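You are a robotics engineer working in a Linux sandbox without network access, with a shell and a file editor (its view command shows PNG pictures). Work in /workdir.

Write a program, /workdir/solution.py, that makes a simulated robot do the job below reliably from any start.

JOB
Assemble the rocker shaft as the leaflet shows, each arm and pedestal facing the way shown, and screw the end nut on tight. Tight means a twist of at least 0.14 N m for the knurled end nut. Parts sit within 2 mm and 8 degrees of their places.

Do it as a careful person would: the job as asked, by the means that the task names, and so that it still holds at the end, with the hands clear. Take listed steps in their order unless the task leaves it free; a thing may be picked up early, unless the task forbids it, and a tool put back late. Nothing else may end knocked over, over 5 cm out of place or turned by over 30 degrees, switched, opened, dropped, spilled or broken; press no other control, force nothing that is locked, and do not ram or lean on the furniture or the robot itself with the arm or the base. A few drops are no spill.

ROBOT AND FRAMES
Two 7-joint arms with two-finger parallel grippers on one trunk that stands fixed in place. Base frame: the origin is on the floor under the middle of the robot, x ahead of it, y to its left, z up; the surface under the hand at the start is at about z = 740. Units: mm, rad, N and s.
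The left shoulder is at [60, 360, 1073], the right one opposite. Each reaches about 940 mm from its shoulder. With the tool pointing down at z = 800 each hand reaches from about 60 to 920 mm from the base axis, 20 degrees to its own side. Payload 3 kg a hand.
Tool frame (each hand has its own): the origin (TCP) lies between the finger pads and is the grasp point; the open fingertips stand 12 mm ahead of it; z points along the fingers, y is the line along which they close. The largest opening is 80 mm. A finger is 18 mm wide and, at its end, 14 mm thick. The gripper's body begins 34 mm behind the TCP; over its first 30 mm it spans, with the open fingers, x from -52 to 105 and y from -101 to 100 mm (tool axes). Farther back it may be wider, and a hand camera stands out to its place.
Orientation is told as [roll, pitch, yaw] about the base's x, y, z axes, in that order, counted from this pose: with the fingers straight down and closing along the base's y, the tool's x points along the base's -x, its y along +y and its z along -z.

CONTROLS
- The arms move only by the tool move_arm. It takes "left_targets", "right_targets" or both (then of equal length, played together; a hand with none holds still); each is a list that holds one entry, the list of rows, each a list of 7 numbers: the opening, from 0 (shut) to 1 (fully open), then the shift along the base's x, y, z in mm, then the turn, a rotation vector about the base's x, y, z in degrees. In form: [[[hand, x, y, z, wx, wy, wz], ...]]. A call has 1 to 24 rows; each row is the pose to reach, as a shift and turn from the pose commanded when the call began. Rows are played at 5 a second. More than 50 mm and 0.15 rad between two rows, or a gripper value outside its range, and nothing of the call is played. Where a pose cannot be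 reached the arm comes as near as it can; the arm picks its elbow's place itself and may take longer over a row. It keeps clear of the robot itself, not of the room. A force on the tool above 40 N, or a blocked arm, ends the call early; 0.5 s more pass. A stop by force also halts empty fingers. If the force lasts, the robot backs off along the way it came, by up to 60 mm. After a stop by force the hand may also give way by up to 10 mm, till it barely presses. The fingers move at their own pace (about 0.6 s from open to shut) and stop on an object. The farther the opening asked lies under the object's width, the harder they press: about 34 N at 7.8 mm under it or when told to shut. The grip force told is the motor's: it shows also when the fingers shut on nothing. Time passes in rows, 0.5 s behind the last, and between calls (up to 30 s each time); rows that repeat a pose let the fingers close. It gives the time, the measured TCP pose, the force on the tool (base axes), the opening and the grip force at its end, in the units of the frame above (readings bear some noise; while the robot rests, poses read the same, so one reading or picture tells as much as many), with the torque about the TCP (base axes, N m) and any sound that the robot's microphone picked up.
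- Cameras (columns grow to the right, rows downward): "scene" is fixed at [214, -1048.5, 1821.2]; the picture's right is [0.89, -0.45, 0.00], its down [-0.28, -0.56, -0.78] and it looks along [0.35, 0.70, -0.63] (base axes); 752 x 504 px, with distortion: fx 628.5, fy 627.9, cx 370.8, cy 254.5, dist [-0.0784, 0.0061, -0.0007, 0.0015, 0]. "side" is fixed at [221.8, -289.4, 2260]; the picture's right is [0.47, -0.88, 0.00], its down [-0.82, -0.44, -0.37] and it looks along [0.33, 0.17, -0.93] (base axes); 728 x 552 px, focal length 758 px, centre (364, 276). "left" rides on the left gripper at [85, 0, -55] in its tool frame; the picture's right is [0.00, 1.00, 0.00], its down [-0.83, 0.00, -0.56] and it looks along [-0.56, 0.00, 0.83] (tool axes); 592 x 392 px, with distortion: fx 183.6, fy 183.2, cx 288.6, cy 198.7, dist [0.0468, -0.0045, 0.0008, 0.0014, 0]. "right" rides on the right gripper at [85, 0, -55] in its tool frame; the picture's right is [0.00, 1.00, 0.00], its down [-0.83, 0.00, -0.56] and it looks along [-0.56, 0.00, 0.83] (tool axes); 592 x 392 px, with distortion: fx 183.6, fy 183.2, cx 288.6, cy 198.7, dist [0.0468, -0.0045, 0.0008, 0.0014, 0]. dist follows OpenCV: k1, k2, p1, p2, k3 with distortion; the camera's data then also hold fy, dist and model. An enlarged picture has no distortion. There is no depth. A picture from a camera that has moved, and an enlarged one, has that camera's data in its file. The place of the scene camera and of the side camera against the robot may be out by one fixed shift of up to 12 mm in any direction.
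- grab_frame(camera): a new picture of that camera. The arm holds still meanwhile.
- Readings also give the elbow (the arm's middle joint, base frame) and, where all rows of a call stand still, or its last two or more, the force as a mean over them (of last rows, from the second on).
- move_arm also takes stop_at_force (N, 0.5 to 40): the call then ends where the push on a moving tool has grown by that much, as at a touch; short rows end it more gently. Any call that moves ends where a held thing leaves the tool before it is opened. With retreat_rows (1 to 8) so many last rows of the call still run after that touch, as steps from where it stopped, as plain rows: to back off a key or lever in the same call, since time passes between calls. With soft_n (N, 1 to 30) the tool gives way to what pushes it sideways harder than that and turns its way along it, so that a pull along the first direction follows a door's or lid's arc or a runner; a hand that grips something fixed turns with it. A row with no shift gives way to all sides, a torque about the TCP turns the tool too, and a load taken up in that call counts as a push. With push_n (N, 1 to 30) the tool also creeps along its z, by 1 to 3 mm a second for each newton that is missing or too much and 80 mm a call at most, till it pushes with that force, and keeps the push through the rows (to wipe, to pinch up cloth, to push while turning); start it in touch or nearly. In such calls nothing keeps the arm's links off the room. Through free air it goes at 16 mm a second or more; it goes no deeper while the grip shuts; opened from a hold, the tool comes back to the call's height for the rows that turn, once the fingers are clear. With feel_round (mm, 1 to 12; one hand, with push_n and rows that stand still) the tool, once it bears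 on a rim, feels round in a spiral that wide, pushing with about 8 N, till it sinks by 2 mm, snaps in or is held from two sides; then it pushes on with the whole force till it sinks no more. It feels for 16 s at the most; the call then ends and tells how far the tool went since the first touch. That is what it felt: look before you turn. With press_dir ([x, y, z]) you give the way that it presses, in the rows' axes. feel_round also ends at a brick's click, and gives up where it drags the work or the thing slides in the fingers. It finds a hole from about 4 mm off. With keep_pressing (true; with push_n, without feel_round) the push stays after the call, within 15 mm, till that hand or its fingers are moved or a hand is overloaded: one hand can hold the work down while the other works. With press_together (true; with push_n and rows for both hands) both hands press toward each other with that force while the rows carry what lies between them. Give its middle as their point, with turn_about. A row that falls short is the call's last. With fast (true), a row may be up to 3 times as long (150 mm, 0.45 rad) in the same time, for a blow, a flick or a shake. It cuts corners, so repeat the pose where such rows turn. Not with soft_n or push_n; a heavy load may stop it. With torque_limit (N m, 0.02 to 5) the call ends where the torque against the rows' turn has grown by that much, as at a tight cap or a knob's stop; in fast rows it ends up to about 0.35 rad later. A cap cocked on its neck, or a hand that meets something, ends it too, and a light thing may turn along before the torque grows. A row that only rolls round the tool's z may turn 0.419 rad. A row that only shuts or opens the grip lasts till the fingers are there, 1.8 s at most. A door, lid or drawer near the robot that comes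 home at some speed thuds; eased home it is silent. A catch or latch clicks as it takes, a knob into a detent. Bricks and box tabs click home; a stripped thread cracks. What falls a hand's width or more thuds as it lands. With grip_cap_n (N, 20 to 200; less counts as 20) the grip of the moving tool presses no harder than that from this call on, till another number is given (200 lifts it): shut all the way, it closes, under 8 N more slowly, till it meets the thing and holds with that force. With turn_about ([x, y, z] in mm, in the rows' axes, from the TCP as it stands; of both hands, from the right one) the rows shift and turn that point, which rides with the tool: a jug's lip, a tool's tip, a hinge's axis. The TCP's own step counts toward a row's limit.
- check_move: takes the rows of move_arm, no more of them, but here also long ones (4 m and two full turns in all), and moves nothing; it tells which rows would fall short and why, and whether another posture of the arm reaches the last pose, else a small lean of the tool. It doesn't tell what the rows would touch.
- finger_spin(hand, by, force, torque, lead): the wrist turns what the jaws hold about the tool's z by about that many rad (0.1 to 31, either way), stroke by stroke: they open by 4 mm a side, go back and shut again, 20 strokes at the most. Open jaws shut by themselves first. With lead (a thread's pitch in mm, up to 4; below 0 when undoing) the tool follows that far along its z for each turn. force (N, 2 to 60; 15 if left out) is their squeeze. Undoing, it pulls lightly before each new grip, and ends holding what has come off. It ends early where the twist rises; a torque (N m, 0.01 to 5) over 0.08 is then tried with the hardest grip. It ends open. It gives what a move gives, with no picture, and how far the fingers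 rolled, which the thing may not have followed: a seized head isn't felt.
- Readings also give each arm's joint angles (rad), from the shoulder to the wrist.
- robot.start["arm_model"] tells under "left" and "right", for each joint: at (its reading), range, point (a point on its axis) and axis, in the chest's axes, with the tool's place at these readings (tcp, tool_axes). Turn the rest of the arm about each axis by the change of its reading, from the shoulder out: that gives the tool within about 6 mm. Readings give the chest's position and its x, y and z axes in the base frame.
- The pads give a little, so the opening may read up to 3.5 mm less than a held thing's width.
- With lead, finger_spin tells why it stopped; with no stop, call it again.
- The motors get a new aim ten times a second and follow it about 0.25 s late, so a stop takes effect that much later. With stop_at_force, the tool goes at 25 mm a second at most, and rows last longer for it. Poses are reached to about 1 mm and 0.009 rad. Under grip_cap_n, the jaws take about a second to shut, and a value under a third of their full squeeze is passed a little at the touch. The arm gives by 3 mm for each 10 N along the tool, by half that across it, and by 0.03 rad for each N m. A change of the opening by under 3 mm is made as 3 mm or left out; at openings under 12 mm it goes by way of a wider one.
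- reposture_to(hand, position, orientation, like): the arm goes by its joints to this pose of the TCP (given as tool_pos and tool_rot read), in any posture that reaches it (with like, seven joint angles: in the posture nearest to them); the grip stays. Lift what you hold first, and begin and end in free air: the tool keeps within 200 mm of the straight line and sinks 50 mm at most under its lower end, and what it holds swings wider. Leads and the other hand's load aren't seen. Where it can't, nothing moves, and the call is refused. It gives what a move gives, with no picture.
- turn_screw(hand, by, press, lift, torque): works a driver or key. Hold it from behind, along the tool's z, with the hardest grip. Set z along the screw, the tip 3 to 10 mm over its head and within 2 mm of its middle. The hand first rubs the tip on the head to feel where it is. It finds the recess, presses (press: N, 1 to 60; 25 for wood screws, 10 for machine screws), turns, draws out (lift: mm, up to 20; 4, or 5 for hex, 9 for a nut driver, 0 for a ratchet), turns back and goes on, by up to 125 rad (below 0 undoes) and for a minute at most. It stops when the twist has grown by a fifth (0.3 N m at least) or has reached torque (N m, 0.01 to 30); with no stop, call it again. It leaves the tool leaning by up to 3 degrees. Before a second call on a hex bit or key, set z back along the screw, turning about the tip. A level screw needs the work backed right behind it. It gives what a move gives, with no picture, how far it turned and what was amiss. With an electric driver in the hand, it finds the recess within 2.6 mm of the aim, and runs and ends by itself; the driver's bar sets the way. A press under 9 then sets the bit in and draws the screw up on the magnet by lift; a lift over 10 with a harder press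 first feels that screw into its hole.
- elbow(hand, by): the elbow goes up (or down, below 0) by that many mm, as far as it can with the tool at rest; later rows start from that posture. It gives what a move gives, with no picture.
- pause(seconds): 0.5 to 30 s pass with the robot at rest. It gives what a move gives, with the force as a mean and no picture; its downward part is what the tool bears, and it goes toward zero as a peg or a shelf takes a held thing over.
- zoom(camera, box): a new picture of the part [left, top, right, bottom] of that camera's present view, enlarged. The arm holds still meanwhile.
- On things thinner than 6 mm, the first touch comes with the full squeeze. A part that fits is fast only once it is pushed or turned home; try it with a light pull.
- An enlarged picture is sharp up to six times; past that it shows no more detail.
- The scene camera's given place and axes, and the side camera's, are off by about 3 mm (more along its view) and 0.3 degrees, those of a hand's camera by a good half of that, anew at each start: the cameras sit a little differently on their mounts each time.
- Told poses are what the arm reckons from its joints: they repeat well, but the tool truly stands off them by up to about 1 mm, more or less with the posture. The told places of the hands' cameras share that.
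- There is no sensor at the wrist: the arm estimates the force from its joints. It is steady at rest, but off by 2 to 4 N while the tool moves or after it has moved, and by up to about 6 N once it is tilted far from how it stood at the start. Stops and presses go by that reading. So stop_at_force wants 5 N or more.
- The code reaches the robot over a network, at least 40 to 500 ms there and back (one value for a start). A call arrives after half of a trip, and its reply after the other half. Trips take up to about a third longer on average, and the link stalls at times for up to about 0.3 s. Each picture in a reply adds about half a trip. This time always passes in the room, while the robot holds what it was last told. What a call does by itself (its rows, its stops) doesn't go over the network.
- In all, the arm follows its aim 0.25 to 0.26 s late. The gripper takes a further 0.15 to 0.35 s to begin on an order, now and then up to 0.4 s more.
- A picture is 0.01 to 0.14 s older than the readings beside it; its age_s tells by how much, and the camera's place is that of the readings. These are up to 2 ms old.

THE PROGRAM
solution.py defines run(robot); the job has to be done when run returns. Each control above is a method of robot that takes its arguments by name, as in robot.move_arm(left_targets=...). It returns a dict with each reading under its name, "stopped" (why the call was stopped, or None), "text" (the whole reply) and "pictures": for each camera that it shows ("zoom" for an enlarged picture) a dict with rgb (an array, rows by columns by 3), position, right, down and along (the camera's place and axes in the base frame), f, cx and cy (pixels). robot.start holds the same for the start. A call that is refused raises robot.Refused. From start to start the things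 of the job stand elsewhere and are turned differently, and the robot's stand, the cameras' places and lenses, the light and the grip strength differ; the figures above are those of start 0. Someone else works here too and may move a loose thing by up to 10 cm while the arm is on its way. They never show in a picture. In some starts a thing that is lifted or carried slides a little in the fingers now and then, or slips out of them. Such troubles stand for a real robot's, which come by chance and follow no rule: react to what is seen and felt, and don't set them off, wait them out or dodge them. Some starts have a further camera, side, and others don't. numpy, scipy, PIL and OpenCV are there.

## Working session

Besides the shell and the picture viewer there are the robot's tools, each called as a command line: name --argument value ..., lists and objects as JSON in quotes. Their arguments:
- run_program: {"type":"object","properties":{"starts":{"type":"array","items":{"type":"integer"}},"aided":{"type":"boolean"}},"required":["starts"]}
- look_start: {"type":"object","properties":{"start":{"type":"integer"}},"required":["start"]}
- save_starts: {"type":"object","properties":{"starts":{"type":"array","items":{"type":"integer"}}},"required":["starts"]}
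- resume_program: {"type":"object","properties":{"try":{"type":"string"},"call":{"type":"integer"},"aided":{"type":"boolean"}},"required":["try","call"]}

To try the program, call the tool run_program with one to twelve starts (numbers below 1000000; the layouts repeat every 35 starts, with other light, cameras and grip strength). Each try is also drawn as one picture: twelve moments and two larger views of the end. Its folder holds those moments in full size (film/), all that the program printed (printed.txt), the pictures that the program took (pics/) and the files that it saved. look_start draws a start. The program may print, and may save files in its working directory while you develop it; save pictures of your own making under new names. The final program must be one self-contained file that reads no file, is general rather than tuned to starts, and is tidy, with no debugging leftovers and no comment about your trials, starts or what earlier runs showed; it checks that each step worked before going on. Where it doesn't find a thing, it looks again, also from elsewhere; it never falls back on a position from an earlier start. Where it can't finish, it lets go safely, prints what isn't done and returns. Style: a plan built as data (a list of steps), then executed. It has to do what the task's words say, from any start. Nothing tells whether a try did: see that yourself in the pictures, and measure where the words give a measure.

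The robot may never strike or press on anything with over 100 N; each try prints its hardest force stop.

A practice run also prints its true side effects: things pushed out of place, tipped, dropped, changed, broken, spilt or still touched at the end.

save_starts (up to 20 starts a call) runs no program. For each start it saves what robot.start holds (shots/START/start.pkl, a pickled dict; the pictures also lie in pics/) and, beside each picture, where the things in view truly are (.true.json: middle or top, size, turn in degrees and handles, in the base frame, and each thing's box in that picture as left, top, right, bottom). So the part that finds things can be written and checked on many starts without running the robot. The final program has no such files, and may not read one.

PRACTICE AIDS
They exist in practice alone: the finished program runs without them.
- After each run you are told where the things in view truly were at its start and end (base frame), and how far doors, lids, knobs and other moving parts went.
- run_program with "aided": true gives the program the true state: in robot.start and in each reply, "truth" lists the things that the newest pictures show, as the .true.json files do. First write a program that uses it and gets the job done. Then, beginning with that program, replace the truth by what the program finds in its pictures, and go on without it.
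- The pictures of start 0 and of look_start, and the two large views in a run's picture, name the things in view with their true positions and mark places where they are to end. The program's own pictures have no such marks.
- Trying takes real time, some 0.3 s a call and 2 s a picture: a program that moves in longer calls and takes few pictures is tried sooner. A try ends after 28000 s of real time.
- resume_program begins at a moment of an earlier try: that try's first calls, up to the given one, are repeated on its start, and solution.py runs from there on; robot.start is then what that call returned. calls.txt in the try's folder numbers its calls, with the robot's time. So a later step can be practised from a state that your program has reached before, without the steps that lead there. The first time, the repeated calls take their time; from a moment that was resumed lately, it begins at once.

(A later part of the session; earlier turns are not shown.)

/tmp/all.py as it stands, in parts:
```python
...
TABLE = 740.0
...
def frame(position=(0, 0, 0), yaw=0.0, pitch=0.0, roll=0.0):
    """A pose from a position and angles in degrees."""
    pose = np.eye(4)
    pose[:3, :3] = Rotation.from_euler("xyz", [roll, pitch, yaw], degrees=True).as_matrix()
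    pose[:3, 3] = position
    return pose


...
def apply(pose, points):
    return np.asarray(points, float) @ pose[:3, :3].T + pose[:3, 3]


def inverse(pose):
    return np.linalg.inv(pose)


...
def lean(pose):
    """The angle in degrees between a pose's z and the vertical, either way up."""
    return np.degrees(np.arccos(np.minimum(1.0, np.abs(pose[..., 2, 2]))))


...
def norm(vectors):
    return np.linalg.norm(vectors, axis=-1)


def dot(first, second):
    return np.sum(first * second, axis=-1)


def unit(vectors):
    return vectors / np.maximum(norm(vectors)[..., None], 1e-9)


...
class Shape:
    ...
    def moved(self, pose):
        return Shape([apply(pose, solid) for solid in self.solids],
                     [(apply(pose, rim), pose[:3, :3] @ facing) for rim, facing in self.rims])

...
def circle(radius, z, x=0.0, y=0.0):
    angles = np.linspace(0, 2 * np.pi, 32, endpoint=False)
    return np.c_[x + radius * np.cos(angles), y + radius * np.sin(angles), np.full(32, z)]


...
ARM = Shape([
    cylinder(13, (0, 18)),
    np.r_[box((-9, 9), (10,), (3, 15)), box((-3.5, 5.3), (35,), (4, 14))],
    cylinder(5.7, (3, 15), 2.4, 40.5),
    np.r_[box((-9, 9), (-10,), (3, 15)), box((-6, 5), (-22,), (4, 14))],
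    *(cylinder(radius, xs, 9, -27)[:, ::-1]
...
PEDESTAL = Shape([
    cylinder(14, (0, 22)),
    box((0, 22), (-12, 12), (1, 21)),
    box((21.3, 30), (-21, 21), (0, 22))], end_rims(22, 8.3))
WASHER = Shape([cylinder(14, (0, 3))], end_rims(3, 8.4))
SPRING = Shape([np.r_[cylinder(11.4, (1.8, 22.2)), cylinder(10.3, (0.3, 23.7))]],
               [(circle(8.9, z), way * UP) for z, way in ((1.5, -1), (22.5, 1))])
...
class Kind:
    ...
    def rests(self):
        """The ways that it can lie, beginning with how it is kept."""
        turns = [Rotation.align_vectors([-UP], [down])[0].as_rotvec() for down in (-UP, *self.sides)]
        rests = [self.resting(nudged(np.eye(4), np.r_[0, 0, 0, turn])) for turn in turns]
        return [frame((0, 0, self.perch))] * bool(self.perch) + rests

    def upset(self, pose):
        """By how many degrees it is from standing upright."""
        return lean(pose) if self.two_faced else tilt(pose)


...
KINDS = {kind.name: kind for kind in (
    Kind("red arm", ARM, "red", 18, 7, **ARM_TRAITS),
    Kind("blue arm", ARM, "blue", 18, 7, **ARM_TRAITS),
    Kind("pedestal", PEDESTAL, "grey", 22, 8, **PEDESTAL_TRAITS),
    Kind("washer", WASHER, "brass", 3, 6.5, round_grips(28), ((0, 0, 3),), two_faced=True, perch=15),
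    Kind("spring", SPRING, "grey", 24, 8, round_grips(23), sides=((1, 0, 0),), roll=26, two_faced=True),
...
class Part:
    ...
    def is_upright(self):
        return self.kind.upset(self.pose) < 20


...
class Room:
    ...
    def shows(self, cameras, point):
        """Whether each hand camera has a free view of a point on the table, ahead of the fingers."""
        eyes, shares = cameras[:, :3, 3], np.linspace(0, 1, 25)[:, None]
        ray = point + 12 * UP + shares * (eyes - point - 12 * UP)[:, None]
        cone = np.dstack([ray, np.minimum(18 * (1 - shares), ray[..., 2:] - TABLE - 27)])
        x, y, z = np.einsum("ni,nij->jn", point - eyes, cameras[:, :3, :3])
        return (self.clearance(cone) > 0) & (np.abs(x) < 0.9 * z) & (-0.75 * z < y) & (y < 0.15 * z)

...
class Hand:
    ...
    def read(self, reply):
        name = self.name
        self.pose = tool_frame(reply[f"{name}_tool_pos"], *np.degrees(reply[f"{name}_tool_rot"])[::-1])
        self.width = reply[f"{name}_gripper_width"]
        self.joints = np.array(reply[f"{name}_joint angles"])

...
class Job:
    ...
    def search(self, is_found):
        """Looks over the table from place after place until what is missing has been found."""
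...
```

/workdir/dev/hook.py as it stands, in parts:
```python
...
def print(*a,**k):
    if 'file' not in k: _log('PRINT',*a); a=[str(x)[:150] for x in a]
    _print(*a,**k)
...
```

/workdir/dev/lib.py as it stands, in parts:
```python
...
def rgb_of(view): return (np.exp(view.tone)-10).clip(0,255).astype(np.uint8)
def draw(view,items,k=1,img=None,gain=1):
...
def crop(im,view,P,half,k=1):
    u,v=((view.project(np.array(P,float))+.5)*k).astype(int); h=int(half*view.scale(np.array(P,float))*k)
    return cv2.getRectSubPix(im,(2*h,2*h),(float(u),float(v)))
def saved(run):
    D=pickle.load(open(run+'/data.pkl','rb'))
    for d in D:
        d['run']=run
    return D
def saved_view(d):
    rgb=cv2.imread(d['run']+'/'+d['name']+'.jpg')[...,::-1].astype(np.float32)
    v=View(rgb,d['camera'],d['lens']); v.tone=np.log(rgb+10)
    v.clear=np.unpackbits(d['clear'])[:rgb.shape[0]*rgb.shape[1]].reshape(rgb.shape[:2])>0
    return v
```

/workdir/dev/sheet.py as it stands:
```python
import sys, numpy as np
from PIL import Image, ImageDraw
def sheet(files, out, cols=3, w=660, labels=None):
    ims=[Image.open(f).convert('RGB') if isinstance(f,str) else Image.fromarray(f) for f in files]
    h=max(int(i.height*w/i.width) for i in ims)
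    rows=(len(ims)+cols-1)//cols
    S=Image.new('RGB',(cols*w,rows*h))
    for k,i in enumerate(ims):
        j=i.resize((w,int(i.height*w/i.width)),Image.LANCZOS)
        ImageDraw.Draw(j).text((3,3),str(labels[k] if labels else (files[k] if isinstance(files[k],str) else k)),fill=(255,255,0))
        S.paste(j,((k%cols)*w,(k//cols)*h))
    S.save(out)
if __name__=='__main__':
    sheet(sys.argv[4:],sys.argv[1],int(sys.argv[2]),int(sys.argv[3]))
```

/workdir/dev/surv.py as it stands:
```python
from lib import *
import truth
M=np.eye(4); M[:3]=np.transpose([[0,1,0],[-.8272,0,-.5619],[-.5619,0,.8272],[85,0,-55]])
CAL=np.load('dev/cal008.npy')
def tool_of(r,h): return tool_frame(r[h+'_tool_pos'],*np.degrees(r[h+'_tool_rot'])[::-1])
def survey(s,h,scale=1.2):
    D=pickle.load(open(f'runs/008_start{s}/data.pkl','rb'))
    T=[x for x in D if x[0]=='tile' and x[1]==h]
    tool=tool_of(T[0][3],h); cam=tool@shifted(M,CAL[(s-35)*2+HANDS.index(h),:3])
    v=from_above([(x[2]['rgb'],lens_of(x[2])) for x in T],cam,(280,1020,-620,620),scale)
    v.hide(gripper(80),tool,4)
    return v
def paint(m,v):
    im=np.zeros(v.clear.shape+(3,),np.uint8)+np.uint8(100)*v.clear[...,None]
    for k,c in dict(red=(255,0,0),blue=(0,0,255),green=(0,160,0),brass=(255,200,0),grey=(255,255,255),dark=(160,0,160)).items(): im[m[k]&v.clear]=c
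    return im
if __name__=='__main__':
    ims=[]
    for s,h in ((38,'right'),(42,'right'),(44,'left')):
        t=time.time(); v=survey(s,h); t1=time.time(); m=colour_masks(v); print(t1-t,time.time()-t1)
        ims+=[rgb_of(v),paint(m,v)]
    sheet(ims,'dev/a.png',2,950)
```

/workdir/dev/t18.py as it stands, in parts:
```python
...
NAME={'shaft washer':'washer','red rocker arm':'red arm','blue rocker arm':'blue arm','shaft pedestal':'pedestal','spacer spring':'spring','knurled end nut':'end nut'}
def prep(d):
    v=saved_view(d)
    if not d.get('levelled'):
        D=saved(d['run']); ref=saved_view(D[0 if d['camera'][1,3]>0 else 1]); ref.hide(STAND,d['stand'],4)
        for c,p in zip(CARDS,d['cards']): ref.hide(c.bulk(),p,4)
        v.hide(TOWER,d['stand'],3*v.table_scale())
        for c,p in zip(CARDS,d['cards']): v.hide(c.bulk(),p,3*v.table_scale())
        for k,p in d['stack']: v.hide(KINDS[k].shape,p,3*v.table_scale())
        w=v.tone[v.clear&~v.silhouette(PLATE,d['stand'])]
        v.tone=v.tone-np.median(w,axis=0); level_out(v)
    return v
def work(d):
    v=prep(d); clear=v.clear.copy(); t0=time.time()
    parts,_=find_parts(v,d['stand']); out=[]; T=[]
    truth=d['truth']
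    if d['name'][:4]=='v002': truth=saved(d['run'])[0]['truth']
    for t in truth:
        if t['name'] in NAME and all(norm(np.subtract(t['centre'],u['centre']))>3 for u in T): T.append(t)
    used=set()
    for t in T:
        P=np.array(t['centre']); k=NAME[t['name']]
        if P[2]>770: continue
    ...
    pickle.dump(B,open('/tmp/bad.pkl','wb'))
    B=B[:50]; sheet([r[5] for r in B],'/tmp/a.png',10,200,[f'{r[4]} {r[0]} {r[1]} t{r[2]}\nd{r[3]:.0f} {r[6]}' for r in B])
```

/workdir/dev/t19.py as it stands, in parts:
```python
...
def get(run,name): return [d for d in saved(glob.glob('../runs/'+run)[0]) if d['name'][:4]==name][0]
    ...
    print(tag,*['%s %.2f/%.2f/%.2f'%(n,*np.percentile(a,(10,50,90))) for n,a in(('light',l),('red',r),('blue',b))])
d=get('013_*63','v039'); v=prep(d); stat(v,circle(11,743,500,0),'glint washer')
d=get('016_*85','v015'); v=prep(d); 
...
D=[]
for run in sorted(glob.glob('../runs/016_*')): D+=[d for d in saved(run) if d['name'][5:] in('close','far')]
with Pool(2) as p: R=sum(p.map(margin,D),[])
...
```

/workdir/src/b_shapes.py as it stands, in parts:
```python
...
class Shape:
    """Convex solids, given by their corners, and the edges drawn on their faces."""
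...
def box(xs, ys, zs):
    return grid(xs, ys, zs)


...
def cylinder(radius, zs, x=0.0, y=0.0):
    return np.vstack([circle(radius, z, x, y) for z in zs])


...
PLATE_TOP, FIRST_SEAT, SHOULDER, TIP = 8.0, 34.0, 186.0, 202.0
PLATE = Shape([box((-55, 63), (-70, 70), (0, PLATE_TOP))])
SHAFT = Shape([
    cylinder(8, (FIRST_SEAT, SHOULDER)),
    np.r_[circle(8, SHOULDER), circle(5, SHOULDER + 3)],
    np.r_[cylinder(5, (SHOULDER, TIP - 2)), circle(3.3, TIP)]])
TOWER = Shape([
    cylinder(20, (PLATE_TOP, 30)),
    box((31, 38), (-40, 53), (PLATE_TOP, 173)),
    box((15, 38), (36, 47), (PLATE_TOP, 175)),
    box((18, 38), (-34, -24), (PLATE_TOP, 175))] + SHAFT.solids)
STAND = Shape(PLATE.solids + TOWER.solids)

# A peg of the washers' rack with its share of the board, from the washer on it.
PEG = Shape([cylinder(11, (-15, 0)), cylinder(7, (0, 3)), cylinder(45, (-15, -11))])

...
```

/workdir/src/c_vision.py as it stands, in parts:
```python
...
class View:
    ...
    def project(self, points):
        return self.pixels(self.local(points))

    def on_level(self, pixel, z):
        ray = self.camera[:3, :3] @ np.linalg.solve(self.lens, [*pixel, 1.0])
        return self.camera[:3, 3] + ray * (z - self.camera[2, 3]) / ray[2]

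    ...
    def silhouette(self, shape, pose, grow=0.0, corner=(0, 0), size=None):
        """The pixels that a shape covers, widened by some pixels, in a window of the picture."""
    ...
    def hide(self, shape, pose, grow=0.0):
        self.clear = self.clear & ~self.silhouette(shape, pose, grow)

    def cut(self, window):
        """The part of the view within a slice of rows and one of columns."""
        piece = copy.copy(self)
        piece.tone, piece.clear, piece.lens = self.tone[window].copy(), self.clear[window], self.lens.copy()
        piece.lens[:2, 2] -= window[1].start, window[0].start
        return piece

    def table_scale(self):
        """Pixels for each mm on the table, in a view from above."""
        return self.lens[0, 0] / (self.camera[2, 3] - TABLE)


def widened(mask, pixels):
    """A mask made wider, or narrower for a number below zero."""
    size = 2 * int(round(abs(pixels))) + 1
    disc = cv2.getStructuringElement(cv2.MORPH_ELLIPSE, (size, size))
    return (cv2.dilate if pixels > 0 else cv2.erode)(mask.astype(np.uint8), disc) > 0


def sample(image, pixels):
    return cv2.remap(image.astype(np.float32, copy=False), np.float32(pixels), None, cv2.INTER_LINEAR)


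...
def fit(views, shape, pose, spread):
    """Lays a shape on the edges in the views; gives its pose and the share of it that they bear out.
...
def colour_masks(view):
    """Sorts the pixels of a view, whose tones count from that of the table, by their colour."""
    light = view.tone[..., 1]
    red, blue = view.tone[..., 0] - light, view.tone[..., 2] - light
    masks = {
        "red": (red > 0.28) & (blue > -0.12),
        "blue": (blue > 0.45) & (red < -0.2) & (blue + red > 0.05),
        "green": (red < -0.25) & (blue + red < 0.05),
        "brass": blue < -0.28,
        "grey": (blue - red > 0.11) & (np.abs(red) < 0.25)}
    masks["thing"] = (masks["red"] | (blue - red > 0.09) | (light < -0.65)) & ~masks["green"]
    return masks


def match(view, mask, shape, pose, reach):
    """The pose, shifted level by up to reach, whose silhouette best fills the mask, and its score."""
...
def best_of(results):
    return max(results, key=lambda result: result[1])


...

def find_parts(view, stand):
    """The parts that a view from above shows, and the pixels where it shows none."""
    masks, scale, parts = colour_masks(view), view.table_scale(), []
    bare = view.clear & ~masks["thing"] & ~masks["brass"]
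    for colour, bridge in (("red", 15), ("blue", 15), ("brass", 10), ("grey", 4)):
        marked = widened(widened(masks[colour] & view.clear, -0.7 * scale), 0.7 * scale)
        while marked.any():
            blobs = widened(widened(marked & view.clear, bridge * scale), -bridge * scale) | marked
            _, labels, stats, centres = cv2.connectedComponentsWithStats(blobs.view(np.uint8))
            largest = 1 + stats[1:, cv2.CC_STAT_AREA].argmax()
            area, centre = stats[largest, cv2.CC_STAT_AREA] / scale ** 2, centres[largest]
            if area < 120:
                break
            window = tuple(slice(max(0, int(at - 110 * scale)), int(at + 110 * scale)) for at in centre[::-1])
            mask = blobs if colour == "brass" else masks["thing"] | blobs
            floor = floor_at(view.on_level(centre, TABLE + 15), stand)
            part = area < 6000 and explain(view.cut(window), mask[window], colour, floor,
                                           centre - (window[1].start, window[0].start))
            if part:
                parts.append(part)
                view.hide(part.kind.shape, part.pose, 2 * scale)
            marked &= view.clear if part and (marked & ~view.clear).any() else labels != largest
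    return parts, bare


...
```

```bash
cd /workdir; grep -h DROP runs/016_*/log.txt | python3 -c "
import sys,re,collections
D=collections.defaultdict(list)
for l in sys.stdin:
    m=re.search(r'DROP (.*?) (\d+) \[(.*)\]',l)
    t=re.search(r\"'tilt': (\d+)\",l); a=re.search(r'array\(\[(.*?)\]',l)
    d=[float(x) for x in a.group(1).split(',')] if a else None
    D[m.group(1)].append((int(m.group(2)),t and int(t.group(1)),d and int((d[0]**2+d[1]**2)**.5)))
for k in D: print(k,sorted(D[k],key=lambda x:x[0]))
"; grep -h "left the tool" runs/*/log.txt | cut -c1-200; cat dev/t5.py dev/truth.py dev/t3.py; ls runs/013_start50 | head -20
```

```text
spring [(50, 180, 77), (50, 90, 37), (50, 90, 45), (50, 90, 49), (50, 90, 35), (110, 0, 22), (110, 0, 172), (110, 180, 108), (210, 90, 201), (210, 90, 502), (210, 90, 201)]
end nut [(50, 180, 82), (50, 0, 11), (50, 0, 32), (50, 127, 5), (50, 180, 22), (50, 180, 84), (110, 0, 16), (110, 0, 16), (110, 120, 3), (110, 0, 4), (210, 0, 154), (210, 180, 20)]
pedestal [(50, 0, 13), (50, 0, 20), (50, 90, 18), (110, 180, 116), (110, 0, 37), (110, 90, 70), (110, 0, 20), (110, 27, 89), (110, 0, 17), (210, 180, 68)]
red arm [(50, 0, 56), (50, 0, 31), (50, 90, 10), (50, 0, 64), (50, 0, 19), (110, 180, 70), (110, 0, 90), (110, 180, 65), (210, 180, 136), (210, 90, 113), (210, None, None), (210, None, None)]
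washer [(50, 0, 1), (50, 0, 1), (50, 180, 11), (50, 0, 1), (50, 0, 1), (110, 0, 7), (110, None, None), (110, None, None), (210, 180, 3), (210, 180, 83), (210, None, None), (210, 0, 23)]
blue arm [(50, 90, 13), (50, 180, 79), (50, 90, 46), (50, 17, 6), (110, None, None), (110, 90, 79), (110, None, None), (210, 0, 54), (210, 0, 123), (210, 180, 34), (210, 180, 49)]
 377 c261    stop: move_arm stopped in row 6 (left hand): the held thing left the tool; the commanded pose is now the measured one [0.8, 0.9, -0.2] [0.5, 0.4, -0.3]
 377 c261 PRINT thread pedestal - the left arm did not get there: stopped in row 6 (left hand): the held thing left the tool; the commanded pose is now the measured one
 259 c207    stop: move_arm stopped in row 10 (right hand): the held thing left the tool; the commanded pose is now the measured one [-0.7, -0.4, 0.7] [0.2, 0.0, -0.6]
 259 c207 TROUBLE the right arm did not get there: stopped in row 10 (right hand): the held thing left the tool; the commanded pose is now the measured one
 107 c90    stop: move_arm stopped in row 7 (left hand): the held thing left the tool; the commanded pose is now the measured one [0.6, 1.1, -1.4] [-0.7, 0.4, 0.5]
 107 c90 TROUBLE the left arm did not get there: stopped in row 7 (left hand): the held thing left the tool; the commanded pose is now the measured one
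from lib import *
import truth
from types import SimpleNamespace as NS
M=np.eye(4); M[:3]=np.transpose([[0,1,0],[-.8272,0,-.5619],[-.5619,0,.8272],[85,0,-55]])
ST=[(770,-80),(770,-80),(720,-30),(770,-30),(670,20),(670,70),(720,20),(670,20),(670,120),(670,-80),(720,-30),(670,70),(670,120),(670,-180),(670,20),(670,-80),(670,70),(670,-30),(670,20),(670,120),(670,-80),(670,-80),(720,70),(720,120),(720,70),(720,-30),(670,-80),(720,-30),(670,-80),(670,120),(720,-30),(670,70),(670,120),(670,70),(720,20)]
if __name__=='__main__':
  for l in range(35):
    P=truth.true_parts(l); s=ST[l]
    print(l,s,' '.join(f"{k[:3]}({c[0]-s[0]:.0f},{c[1]-s[1]:.0f},{wrapped(y):.0f})" for k,c,y in P if c[0]-s[0]>-20 and k!='washer' or c[0]>780), len(P))
import json,glob,numpy as np
def things(l):
    out={}
    for f in sorted(glob.glob(f'/workdir/shots/{l%35}/pics/*.true.json')):
        for t in json.load(open(f))['things']:
            out[(t['name'],tuple(t['centre']))]=t
    return list(out.values())
KIND={'shaft washer':'washer','red rocker arm':'red arm','blue rocker arm':'blue arm','shaft pedestal':'pedestal','spacer spring':'spring','knurled end nut':'nut'}
if __name__=='__main__':
    for l in (7,12,15,17,18,22,26,28,34):
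        print(l,' '.join(f"{KIND.get(t['name'],t['name'])[:3]}({t['centre'][0]:.0f},{t['centre'][1]:.0f},{t['yaw']:.0f})" for t in things(l)))
def true_parts(l):
    out=[]
    for t in things(l):
        if t['name'] in KIND:
            k=KIND[t['name']]; k='end nut' if k=='nut' else k
            o={'red arm':(6.3,2.2),'blue arm':(6.3,2.2),'pedestal':(0,-8)}.get(k,(0,0)); a=np.radians(t['yaw'])
            c=np.array(t['centre'][:2])+[o[0]*np.cos(a)-o[1]*np.sin(a),o[0]*np.sin(a)+o[1]*np.cos(a)]
            out.append((k,(*c,t['foot_top_z'][0]),t['yaw']+90))
    return out
from surv import *
ims=[];E={}
for s in range(35,47):
    t=time.time(); V=[survey(s,h) for h in HANDS]
    st=find_stand(V)
    for v in V: v.hide(STAND,st,3)
    cards=[find_card(V,c,st) for c in CARDS]
    line=f'{s} {st[:2,3].round()} '+' '.join('None' if c is None else f'{(c[:2,3]-st[:2,3]).round()}{heading(c):.0f}' for c in cards)
    T=truth.true_parts(s); seen=set()
    for v in V:
        for c,p in zip(CARDS,cards):
            if p is not None: v.hide(c.bulk(),p,5)
        P,_=find_parts(v)
        for p in P:
            i=np.argmin([np.hypot(*(np.array(x[1][:2])-p.pose[:2,3])) for x in T]); k,c,yaw=T[i]
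            e=p.pose[:3,3]-c; dy=wrapped(heading(p.pose)-yaw)*p.kind.facing
            if k!=p.kind.name or norm(e)>7 or abs(dy)>5: line+=f'\n   BAD {p.kind.name} ({k}) {p.pose[:3,3].round()} {norm(e):.0f} {dy:.0f}'
            else: seen.add(i); E.setdefault(k,[]).append([*e[:2],dy])
    print(line,'missing',[(T[i][0],np.round(T[i][1][:2]).tolist()) for i in range(len(T)) if i not in seen],round(time.time()-t,1))
for k,e in E.items(): e=np.array(e); print(k,len(e),e.std(0).round(2)[:3])
calls.txt
data.pkl
film
film.png
log.txt
pics
printed.txt
solution.py
v001_top.jpg
v002_top.jpg
v003_stand.jpg
v004_stand.jpg
v005_top.jpg
v006_top.jpg
v007_top.jpg
v008_top.jpg
v009_load.jpg
v010_stand.jpg
v011_top.jpg
v012_load.jpg
```

```bash
cd /workdir; python3 - <<'E'
import re
p='src/b_shapes.py'; s=open(p).read()
s=s.replace('''    box((18, 38), (-34, -24), (PLATE_TOP, 175))] + SHAFT.solids)
STAND = Shape(PLATE.solids + TOWER.solids)
''','''    box((18, 38), (-34, -24), (PLATE_TOP, 175))] + SHAFT.solids)
STAND = Shape(PLATE.solids + TOWER.solids)
BOLTS = Shape([cylinder(7, (PLATE_TOP, 13), x, y) for x in (-43, 53) for y in (-58, 58)]
              + [box((-28, -20), (-4, 4), (15, 23))])
''')
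open(p,'w').write(s)
p='src/c_vision.py'; s=open(p).read()
s=s.replace('''        "green": (red < -0.25) & (blue + red < 0.05),
        "brass": blue < -0.28,
        "grey": (blue - red > 0.11) & (np.abs(red) < 0.25)}
    masks["thing"] = (masks["red"] | (blue - red > 0.09) | (light < -0.65)) & ~masks["green"]
''','''        "green": (red < -0.19) & (blue + red < -0.03) & (blue > -0.1) & (light < 0.3),
        "brass": (blue < -0.28) | (blue < -0.1) & (light > 0.45)}
    masks["grey"] = (blue - red > 0.11) & (np.abs(red) < 0.25) & ~masks["green"]
    masks["thing"] = (masks["red"] | (blue - red > 0.09) | (light < -0.65)) & ~masks["green"]
''')
open(p,'w').write(s)
p='dev/t18.py'; s=open(p).read()
s=s.replace("v.hide(TOWER,d['stand'],3*v.table_scale())","v.hide(TOWER,d['stand'],3*v.table_scale()); v.hide(BOLTS,d['stand'],2*v.table_scale())")
open(p,'w').write(s)
s=open('dev/t19.py').read()
i=s.index("d=get('013"); j=s.index("# arms:")
open('dev/t19.py','w').write(s[:i]+s[j:])
E
cd dev; export OMP_NUM_THREADS=1; time python3 t19.py; python3 - <<'E'
from t18 import *
ims=[];L=[]
for run in sorted(glob.glob('../runs/016_*'))[:6]:
    n=0
    for d in saved(run):
        if d['name'][5:]!='close': continue
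        for t in d['truth']:
            if t['name']=='shaft washer' and norm(np.subtract(t['centre'],d['point'])[:2])<10:
                v=saved_view(d); ims.append(crop(rgb_of(v),v,t['centre'],55)); L.append(f"{run[-3:]} z{t['centre'][2]}"); break
    for d in saved(run):
        if d['name'][5:]!='close': continue
        for t in d['truth']:
            if 'arm' in t['name'] and t['tilt']>10 and norm(np.subtract(t['centre'],d['point'])[:2])<10:
                v=saved_view(d); ims.append(crop(rgb_of(v),v,t['centre'],55)); L.append(f"{run[-3:]} t{t['tilt']}"); break
sheet(ims[:18],'/tmp/a.png',6,230,L[:18])
E
```

```text
0 1 27 min [-0.11 -0.01 -0.05 -0.45 -0.67 -1.  ] med [0.01 0.1  0.07 0.5  0.41 0.49] max [0.17 0.12 0.1  0.74 0.51 1.7 ]
0 0 64 min [-0.08 -0.03 -0.01 -1.   -1.   -1.  ] med [0.03 0.06 0.06 0.44 0.26 0.37] max [0.15 0.12 0.12 0.71 1.   1.98]
180 1 6 min [-0.12 -0.13 -0.07 -0.69 -1.   -0.9 ] med [-0.02 -0.08 -0.05 -0.37 -0.01 -0.18] max [ 0.1  -0.03 -0.01 -0.12  0.88  0.67]
180 0 11 min [-0.15 -0.1  -0.08 -0.73 -1.   -1.75] med [-0.12 -0.07 -0.05 -0.22 -0.52 -0.23] max [ 0.06 -0.01  0.01  0.    1.    0.51]
real	0m25.601s
user	0m47.658s
sys	0m1.663s
```

View /tmp/a.png

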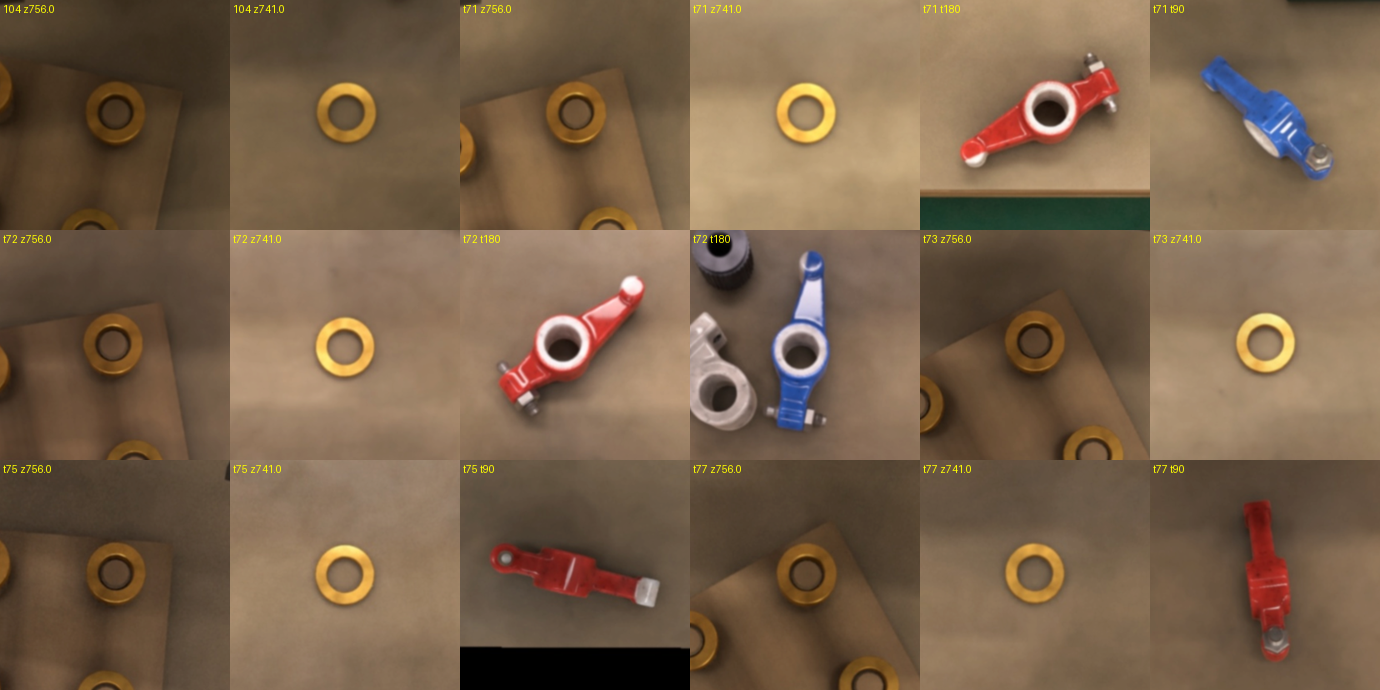

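```bash
cd /workdir; python3 - <<'E'
p='src/c_vision.py'; s=open(p).read()
i=s.index("def find_parts(")
s=s[:i]+'''def find_parts(view, stand, disturbed):
    """The parts that a view from above shows, and the pixels where it shows none.

    Parts are expected upright, but for those of the kinds that have been disturbed.
    """
    masks, scale, parts = colour_masks(view), view.table_scale(), []
    bare = view.clear & ~masks["thing"] & ~masks["brass"]
    for colour, bridge in (("red", 15), ("blue", 15), ("brass", 10), ("grey", 4)):
        marked = widened(widened(masks[colour] & view.clear, -0.7 * scale), 0.7 * scale)
        while marked.any():
            blobs = widened(widened(marked & view.clear, bridge * scale), -bridge * scale) | marked
            _, labels, stats, centres = cv2.connectedComponentsWithStats(blobs.view(np.uint8))
            largest = 1 + stats[1:, cv2.CC_STAT_AREA].argmax()
            area, centre = stats[largest, cv2.CC_STAT_AREA] / scale ** 2, centres[largest]
            if area < 120:
                break
            window = tuple(slice(max(0, int(at - 110 * scale)), int(at + 110 * scale)) for at in centre[::-1])
            mask = blobs if colour == "brass" else masks["thing"] | blobs
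            floor = floor_at(view.on_level(centre, TABLE + 15), stand)
            readings = area < 6000 and explain(view.cut(window), mask[window], colour, floor,
                                               centre - (window[1].start, window[0].start), disturbed)
            if readings:
                parts.append(best_of(readings)[0])
                view.hide(parts[-1].kind.shape, parts[-1].pose, 2 * scale)
            marked &= view.clear if readings and (marked & ~view.clear).any() else labels != largest
    return parts, bare


def floor_at(point, stand):
    """The height of what a part lies on at that point: the table, or the stand's plate."""
    local, corners = apply(inverse(stand), point)[:2], PLATE.solids[0][:, :2]
    return TABLE + PLATE_TOP * np.all((corners.min(0) < local) & (local < corners.max(0)))


def explain(view, mask, colour, floor, pixel, disturbed):
    """The parts of this colour that may be the blob at a pixel, with their scores."""
    guesses, readings = [], []
    for kind in (kind for kind in KINDS.values() if kind.colour == colour):
        for rest in kind.rests()[:None if kind in disturbed else 1]:
            shape, middle = kind.shape.moved(rest), kind.middle(rest)
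            place = view.on_level(pixel, floor + middle[2]) - middle
            turns = range(0, 360, 12) if kind.facing or lean(rest) > 10 else (0,)
            matches = sorted((match(view, mask, shape, frame(place, yaw), 16) for yaw in turns), key=lambda m: -m[1])
            guesses += [(filled, kind, rest, pose, len(turns) > 1) for pose, filled in matches[:3]]
    least = max(0.5, max(guess[0] for guess in guesses) - 0.25)
    for _, kind, rest, pose, turns in (guess for guess in guesses if guess[0] > least):
        shape = kind.shape.moved(rest)
        pose, share = fit([view], shape, pose, (2, 2, 0, 0, 0, 5 * turns))
        part = Part(kind, pose @ rest)
        score = match(view, mask, shape, pose, 1)[1] + share + likeness(view, part) + 0.02 * part.is_upright()
        if share > 0.45 and score > 1.05:
            readings.append((part, score))
    return readings


def vote(value, limit, doubt):
    return 0.15 * np.clip((value - limit) / doubt, -1, 1)


def likeness(view, part):
    """A score for what the outline does not tell.

    A dark gap parts a washer from its peg, a pedestal is light, the table shows through the spring,
    and the nut is plain but for the bore at its lower end.
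    """
    def light_on(radius, z):
        return sample(view.tone[..., 1], view.project(apply(part.pose, circle(radius, z)))[None]).mean()

    shape, scale = part.kind.shape, view.table_scale()
    inside = view.silhouette(shape, part.pose, -2.5 * scale) & view.clear
    if shape is ARM or not inside.any():
        return 0.0
    if shape is WASHER:
        return vote(light_on(3, 3) - light_on(7.5, 3), 0.05, 0.1) * (part.pose[2, 3] > TABLE + 12)
    light = np.median(view.tone[inside, 1])
    if shape is PEDESTAL:
        return 2 * vote(light, -0.2, 0.2)
    hue = view.tone[..., 2] - view.tone[..., 0]
    ripple = cv2.GaussianBlur(hue, (0, 0), 0.5 * scale) - cv2.GaussianBlur(hue, (0, 0), 2 * scale)
    coiled = vote(np.median(np.abs(ripple[inside])), 0.024, 0.006)
    if shape is SPRING:
        return coiled + 2 * min(0, vote(-light, 0.5, 0.2))
    sees_top = apply(inverse(part.pose), view.camera[:3, 3])[2] > 0
    hollow = vote(light_on(8, sees_top * part.kind.height) - light_on(2.5, sees_top * part.kind.height), 0.2, 0.1)
    return -coiled + min(0, -hollow if sees_top else hollow) + 2 * min(0, vote(-light, -0.1, 0.1))
'''
open(p,'w').write(s)
p='dev/t18.py'; s=open(p).read()
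s=s.replace("find_parts(v,d['stand'])","find_parts(v,d['stand'],KINDS.values())")
open(p,'w').write(s)
E
cd dev; export OMP_NUM_THREADS=1; cat > t20.py <<'E'
from t18 import *
def one(d):
    out=[]; done=[]
    for t in d['truth']:
        if NAME.get(t['name']) in sys.argv[1].split(',') and t['centre'] not in done and norm(np.subtract(t['centre'],d['camera'][:3,3]))<330:
            done.append(t['centre']); v=prep(d); P=np.array(t['centre'])
            if sample(v.clear,v.project(circle(22,P[2],*P[:2]))[None]).mean()<0.9: continue
            m=colour_masks(v); sc=v.table_scale(); c=v.project(P); k=KINDS[NAME[t['name']]]
            mask=m['thing']|widened(widened(m['grey'],4*sc),-4*sc)
            R=explain(v,mask,'grey',floor_at(P,d['stand']),c,KINDS.values()); B={}
            for p,s in R: key=p.kind.name[:1]+str(round(p.kind.upset(p.pose))); B[key]=max(B.get(key,0),s)
            tl=min(t['tilt'],180-t['tilt']) if k.two_faced else t['tilt']
            good=[x for x in B if x[0]==k.name[0] and abs(int(x[1:])-tl)<20]
            mg=max([B[x] for x in good],default=0)-max([B[x] for x in B if x not in good],default=1.05)
            raw=saved_view(d)
            out.append((mg,crop(draw(raw,[],2,gain=1.6),raw,P,25,2),f"{d['run'][-3:]}{d['name'][:4]} {k.name[0]}{tl} m{mg:.2f}\n"+' '.join(f'{a}:{b:.2f}' for a,b in sorted(B.items(),key=lambda x:-x[1])[:3])))
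    return out
if __name__=='__main__':
    D=[]
    for run in sorted(glob.glob('../runs/016_*')): D+=[d for d in saved(run) if d['name'][5:] in('close','far')]
    with Pool(2) as p: R=sum(p.map(one,D,1),[])
    R.sort(key=lambda r:r[0]); print(len(R),np.round([r[0] for r in R],2))
    sheet([r[1] for r in R[:21]],'/tmp/a.png',7,200,[r[2] for r in R[:21]])
E
time python3 t20.py spring,'end nut'
```

```text
71 [-1.26 -0.07 -0.06  0.01  0.01  0.01  0.02  0.03  0.04  0.05  0.07  0.07
  0.07  0.07  0.09  0.1   0.11  0.11  0.11  0.11  0.11  0.12  0.12  0.12
  0.13  0.13  0.14  0.15  0.16  0.16  0.17  0.17  0.17  0.17  0.17  0.18
  0.19  0.19  0.2   0.2   0.2   0.21  0.22  0.22  0.22  0.22  0.23  0.23
  0.23  0.23  0.24  0.24  0.25  0.25  0.25  0.26  0.28  0.28  0.29  0.3
  0.35  0.35  0.38  0.41  0.42  0.43  0.44  0.44  0.44  0.45  0.57]
real	0m39.034s
user	1m14.519s
sys	0m2.033s
```

View /tmp/a.png

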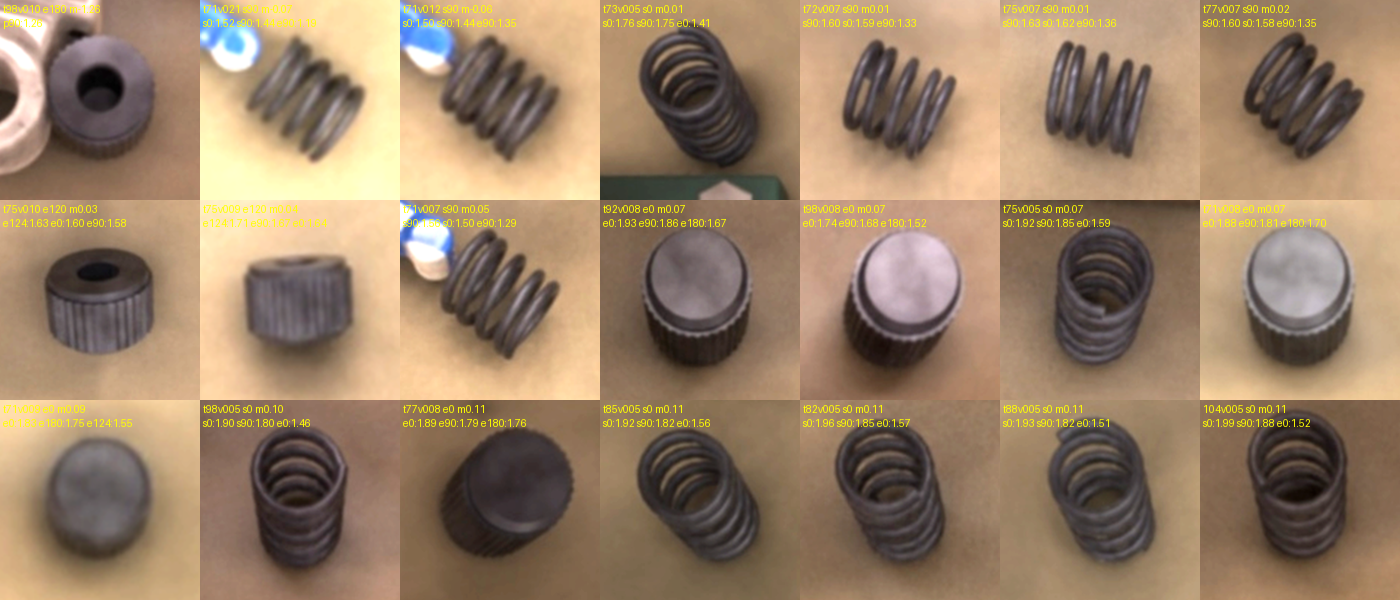

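```bash
cd /workdir; python3 - <<'E'
p='src/c_vision.py'; s=open(p).read()
s=s.replace('''            matches = sorted((match(view, mask, shape, frame(place, yaw), 16) for yaw in turns), key=lambda m: -m[1])
            guesses += [(filled, kind, rest, pose, len(turns) > 1) for pose, filled in matches[:3]]
''','''            poses, fills = zip(*(match(view, mask, shape, frame(place, yaw), 16) for yaw in turns))
            peaks = np.flatnonzero(fills >= np.maximum(np.roll(fills, 1), np.roll(fills, -1)))
            guesses += [(fills[i], kind, rest, poses[i], len(turns) > 1) for i in peaks]
''')
s=s.replace('''        return coiled + 2 * min(0, vote(-light, 0.5, 0.2))
''','''        return coiled + 0.6 * (coil_grain(view, part.pose) - 0.8) + 2 * min(0, vote(-light, 0.5, 0.2))
''')
s+='''

def coil_grain(view, pose):
    """How much of the picture's contrast runs across the coils that a spring at this pose shows."""
    rings = np.array([circle(10, z) for z in range(2, 23, 2)])
    eye = apply(inverse(pose), view.camera[:3, 3])
    facing = (rings[..., :2] @ eye[:2] > 0) | (np.abs(rings[..., 2] - 12 - 10 * np.sign(eye[2])) < 3)
    flat = view.project(apply(pose, rings))
    along = unit(np.roll(flat, 1, 1) - np.roll(flat, -1, 1))[facing]
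    slopes = sample(np.dstack(np.gradient(view.tone[..., 1])[::-1]), flat)[facing]
    return 1 - np.sum(dot(slopes, along) ** 2) / np.sum(slopes ** 2 + 1e-9)
'''
open(p,'w').write(s)
E
cd dev; export OMP_NUM_THREADS=1; sed -i 's/out.append((mg,crop(draw(raw,\[\],2/out.append((mg,crop(draw(raw,[(best_of(R)[0].kind.shape,best_of(R)[0].pose)] if R else [],2/' t20.py; time python3 t20.py spring,'end nut',pedestal
```

```text
115 [-1.63 -1.26 -0.1  -0.07  0.    0.05  0.05  0.06  0.07  0.09  0.11  0.11
  0.11  0.12  0.12  0.13  0.13  0.13  0.13  0.15  0.15  0.16  0.17  0.17
  0.17  0.17  0.17  0.17  0.19  0.19  0.2   0.2   0.2   0.2   0.2   0.21
  0.21  0.21  0.21  0.21  0.22  0.22  0.22  0.22  0.23  0.23  0.23  0.23
  0.23  0.23  0.23  0.24  0.25  0.26  0.26  0.27  0.28  0.28  0.28  0.28
  0.29  0.29  0.32  0.35  0.36  0.39  0.4   0.41  0.44  0.44  0.47  0.5
  0.51  0.52  0.52  0.52  0.53  0.54  0.54  0.55  0.55  0.56  0.56  0.57
  0.57  0.58  0.58  0.59  0.59  0.59  0.59  0.6   0.6   0.6   0.61  0.61
  0.61  0.61  0.61  0.62  0.63  0.64  0.65  0.66  0.66  0.67  0.67  0.68
  0.68  0.69  0.73  1.08  1.1   1.1   1.13]
real	1m5.910s
user	2m5.876s
sys	0m3.700s
```

View /tmp/a.png

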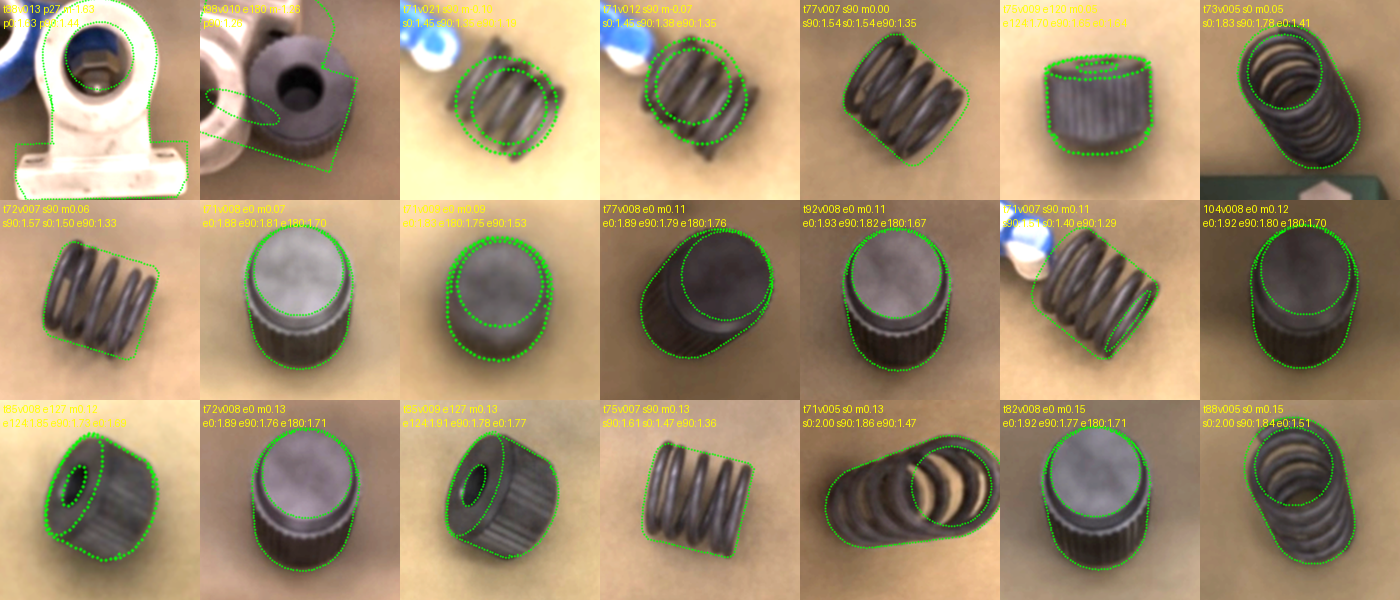

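```bash
cd /workdir/dev; export OMP_NUM_THREADS=1; cat > t21.py <<'E'
from t18 import *
for run in sorted(glob.glob('../runs/016_*')):
  for d in saved(run):
    if d['name'][5:] not in('close','far'): continue
    done=[]
    for t in d['truth']:
        if NAME.get(t['name'])=='spring' and t['centre'] not in done and norm(np.subtract(t['centre'],d['camera'][:3,3]))<330 and (t['tilt']==90 or d['name'][3] in '57'):
            done.append(t['centre']); v=prep(d); P=np.array(t['centre'])
            if sample(v.clear,v.project(circle(22,P[2],*P[:2]))[None]).mean()<0.9: continue
            m=colour_masks(v); sc=v.table_scale()
            mask=m['thing']|widened(widened(m['grey'],4*sc),-4*sc)
            R=[r for r in explain(v,mask,'grey',floor_at(P,d['stand']),v.project(P),KINDS.values()) if r[0].kind.name=='spring']
            R.sort(key=lambda r:-r[1]); seen=[]
            o=''
            for p,s in R:
                key=(round(p.kind.upset(p.pose)),round(np.degrees(np.arctan2(p.pose[1,2],p.pose[0,2]))%180/10))
                if key in seen: continue
                seen.append(key); o+=f' | {key} s{s:.2f} g{coil_grain(v,p.pose):.2f}'
            print(run[-3:],d['name'][:4],t['tilt'],o)
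E
python3 t21.py
```

```text
104 v005 0  | (0, 1) s2.07 g0.94 | (90, 1) s1.88 g0.80 | (90, 10) s1.40 g0.43
104 v007 180  | (0, 18) s1.93 g0.92 | (90, 17) s1.53 g0.67
104 v015 180  | (0, 12) s1.99 g0.90 | (90, 11) s1.42 g0.62 | (90, 12) s1.40 g0.63 | (90, 2) s1.34 g0.63
t71 v005 0  | (0, 1) s2.00 g0.84 | (90, 11) s1.86 g0.93 | (90, 1) s1.21 g0.37
t71 v007 90  | (90, 5) s1.51 g0.73 | (0, 16) s1.40 g0.62 | (90, 14) s1.14 g0.33
t71 v012 90  | (0, 9) s1.45 g0.71 | (90, 5) s1.38 g0.71 | (90, 14) s1.26 g0.30
t71 v021 90  | (0, 9) s1.45 g0.69 | (90, 5) s1.35 g0.65 | (90, 14) s1.23 g0.33
t72 v005 0  | (0, 5) s1.95 g0.95 | (90, 4) s1.73 g0.85 | (90, 14) s1.24 g0.35
t72 v007 90  | (90, 7) s1.57 g0.74 | (0, 12) s1.50 g0.65 | (90, 16) s1.24 g0.32
t73 v005 0  | (0, 1) s1.83 g0.93 | (90, 3) s1.78 g0.86 | (90, 12) s1.24 g0.38
t75 v005 0  | (0, 3) s1.99 g0.92 | (90, 17) s1.82 g0.75 | (90, 7) s1.31 g0.38 | (90, 8) s1.24 g0.35
t75 v006 90  | (90, 7) s1.61 g0.75 | (0, 11) s1.40 g0.63 | (90, 1) s1.25 g0.37 | (90, 17) s1.25 g0.38
t75 v007 90  | (90, 8) s1.61 g0.77 | (0, 7) s1.47 g0.56 | (90, 17) s1.27 g0.30
t77 v005 0  | (0, 6) s2.03 g0.91 | (90, 18) s1.82 g0.79 | (90, 9) s1.30 g0.50
t77 v007 90  | (90, 5) s1.54 g0.70 | (0, 16) s1.54 g0.73 | (90, 12) s1.24 g0.42 | (90, 13) s1.15 g0.36
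t79 v005 0  | (0, 12) s1.89 g0.93 | (90, 11) s1.30 g0.53 | (90, 13) s1.20 g0.60
t79 v007 0  | (0, 6) s2.03 g0.99 | (90, 11) s1.20 g0.43 | (90, 17) s1.11 g0.44
t79 v015 0  | (0, 10) s2.05 g0.90 | (90, 9) s1.45 g0.63 | (90, 1) s1.30 g0.66
t82 v005 0  | (0, 1) s2.03 g0.91 | (90, 3) s1.81 g0.74 | (90, 10) s1.33 g0.47
t85 v005 0  | (0, 17) s2.01 g0.94 | (90, 4) s1.84 g0.83 | (90, 3) s1.81 g0.82 | (90, 13) s1.26 g0.34
t88 v005 0  | (0, 18) s2.00 g0.91 | (90, 1) s1.84 g0.84
t88 v007 0  | (0, 1) s2.11 g0.95 | (90, 0) s1.42 g0.55 | (90, 7) s1.27 g0.48
t92 v005 0  | (0, 4) s1.98 g0.93 | (90, 2) s1.71 g0.78 | (90, 12) s1.26 g0.39
t98 v005 0  | (0, 2) s1.98 g0.93 | (90, 0) s1.78 g0.76 | (90, 8) s1.24 g0.42
t98 v007 90  | (90, 7) s1.74 g0.83 | (0, 15) s1.47 g0.66 | (90, 16) s1.31 g0.43
```

```bash
cd /workdir; python3 - <<'E'
p='src/c_vision.py'; s=open(p).read()
s=s.replace('''        return coiled + 0.6 * (coil_grain(view, part.pose) - 0.8) + 2 * min(0, vote(-light, 0.5, 0.2))
''','''        grain = coil_grain(view, part.pose)
        aligned = vote(grain, 0.78, 0.07) if part.is_upright() else 0.6 * (grain - 0.75)
        return coiled + aligned + 2 * min(0, vote(-light, 0.5, 0.2))
''')
open(p,'w').write(s)
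E
cd dev; export OMP_NUM_THREADS=1; python3 - <<'E'
from lib import *
ims=[];L=[]
D=[d for d in saved('../runs/013_start57') if d['name'][5:]=='stand']
for d in D[1:]:
    v=saved_view(d); ims.append(crop(draw(v,[],1,gain=1.3),v,apply(d['stand'],(0,0,120)),75)); L.append(d['name']+' %d'%len(d['stack']))
sheet(ims[:12],'/tmp/a.png',6,240,L[:12]); print(v.tone.shape, v.camera[:3,3]-d['stand'][:3,3])
E
```

```text
(393, 592, 3) [-159.53694232    1.89359889  313.29959205]
```

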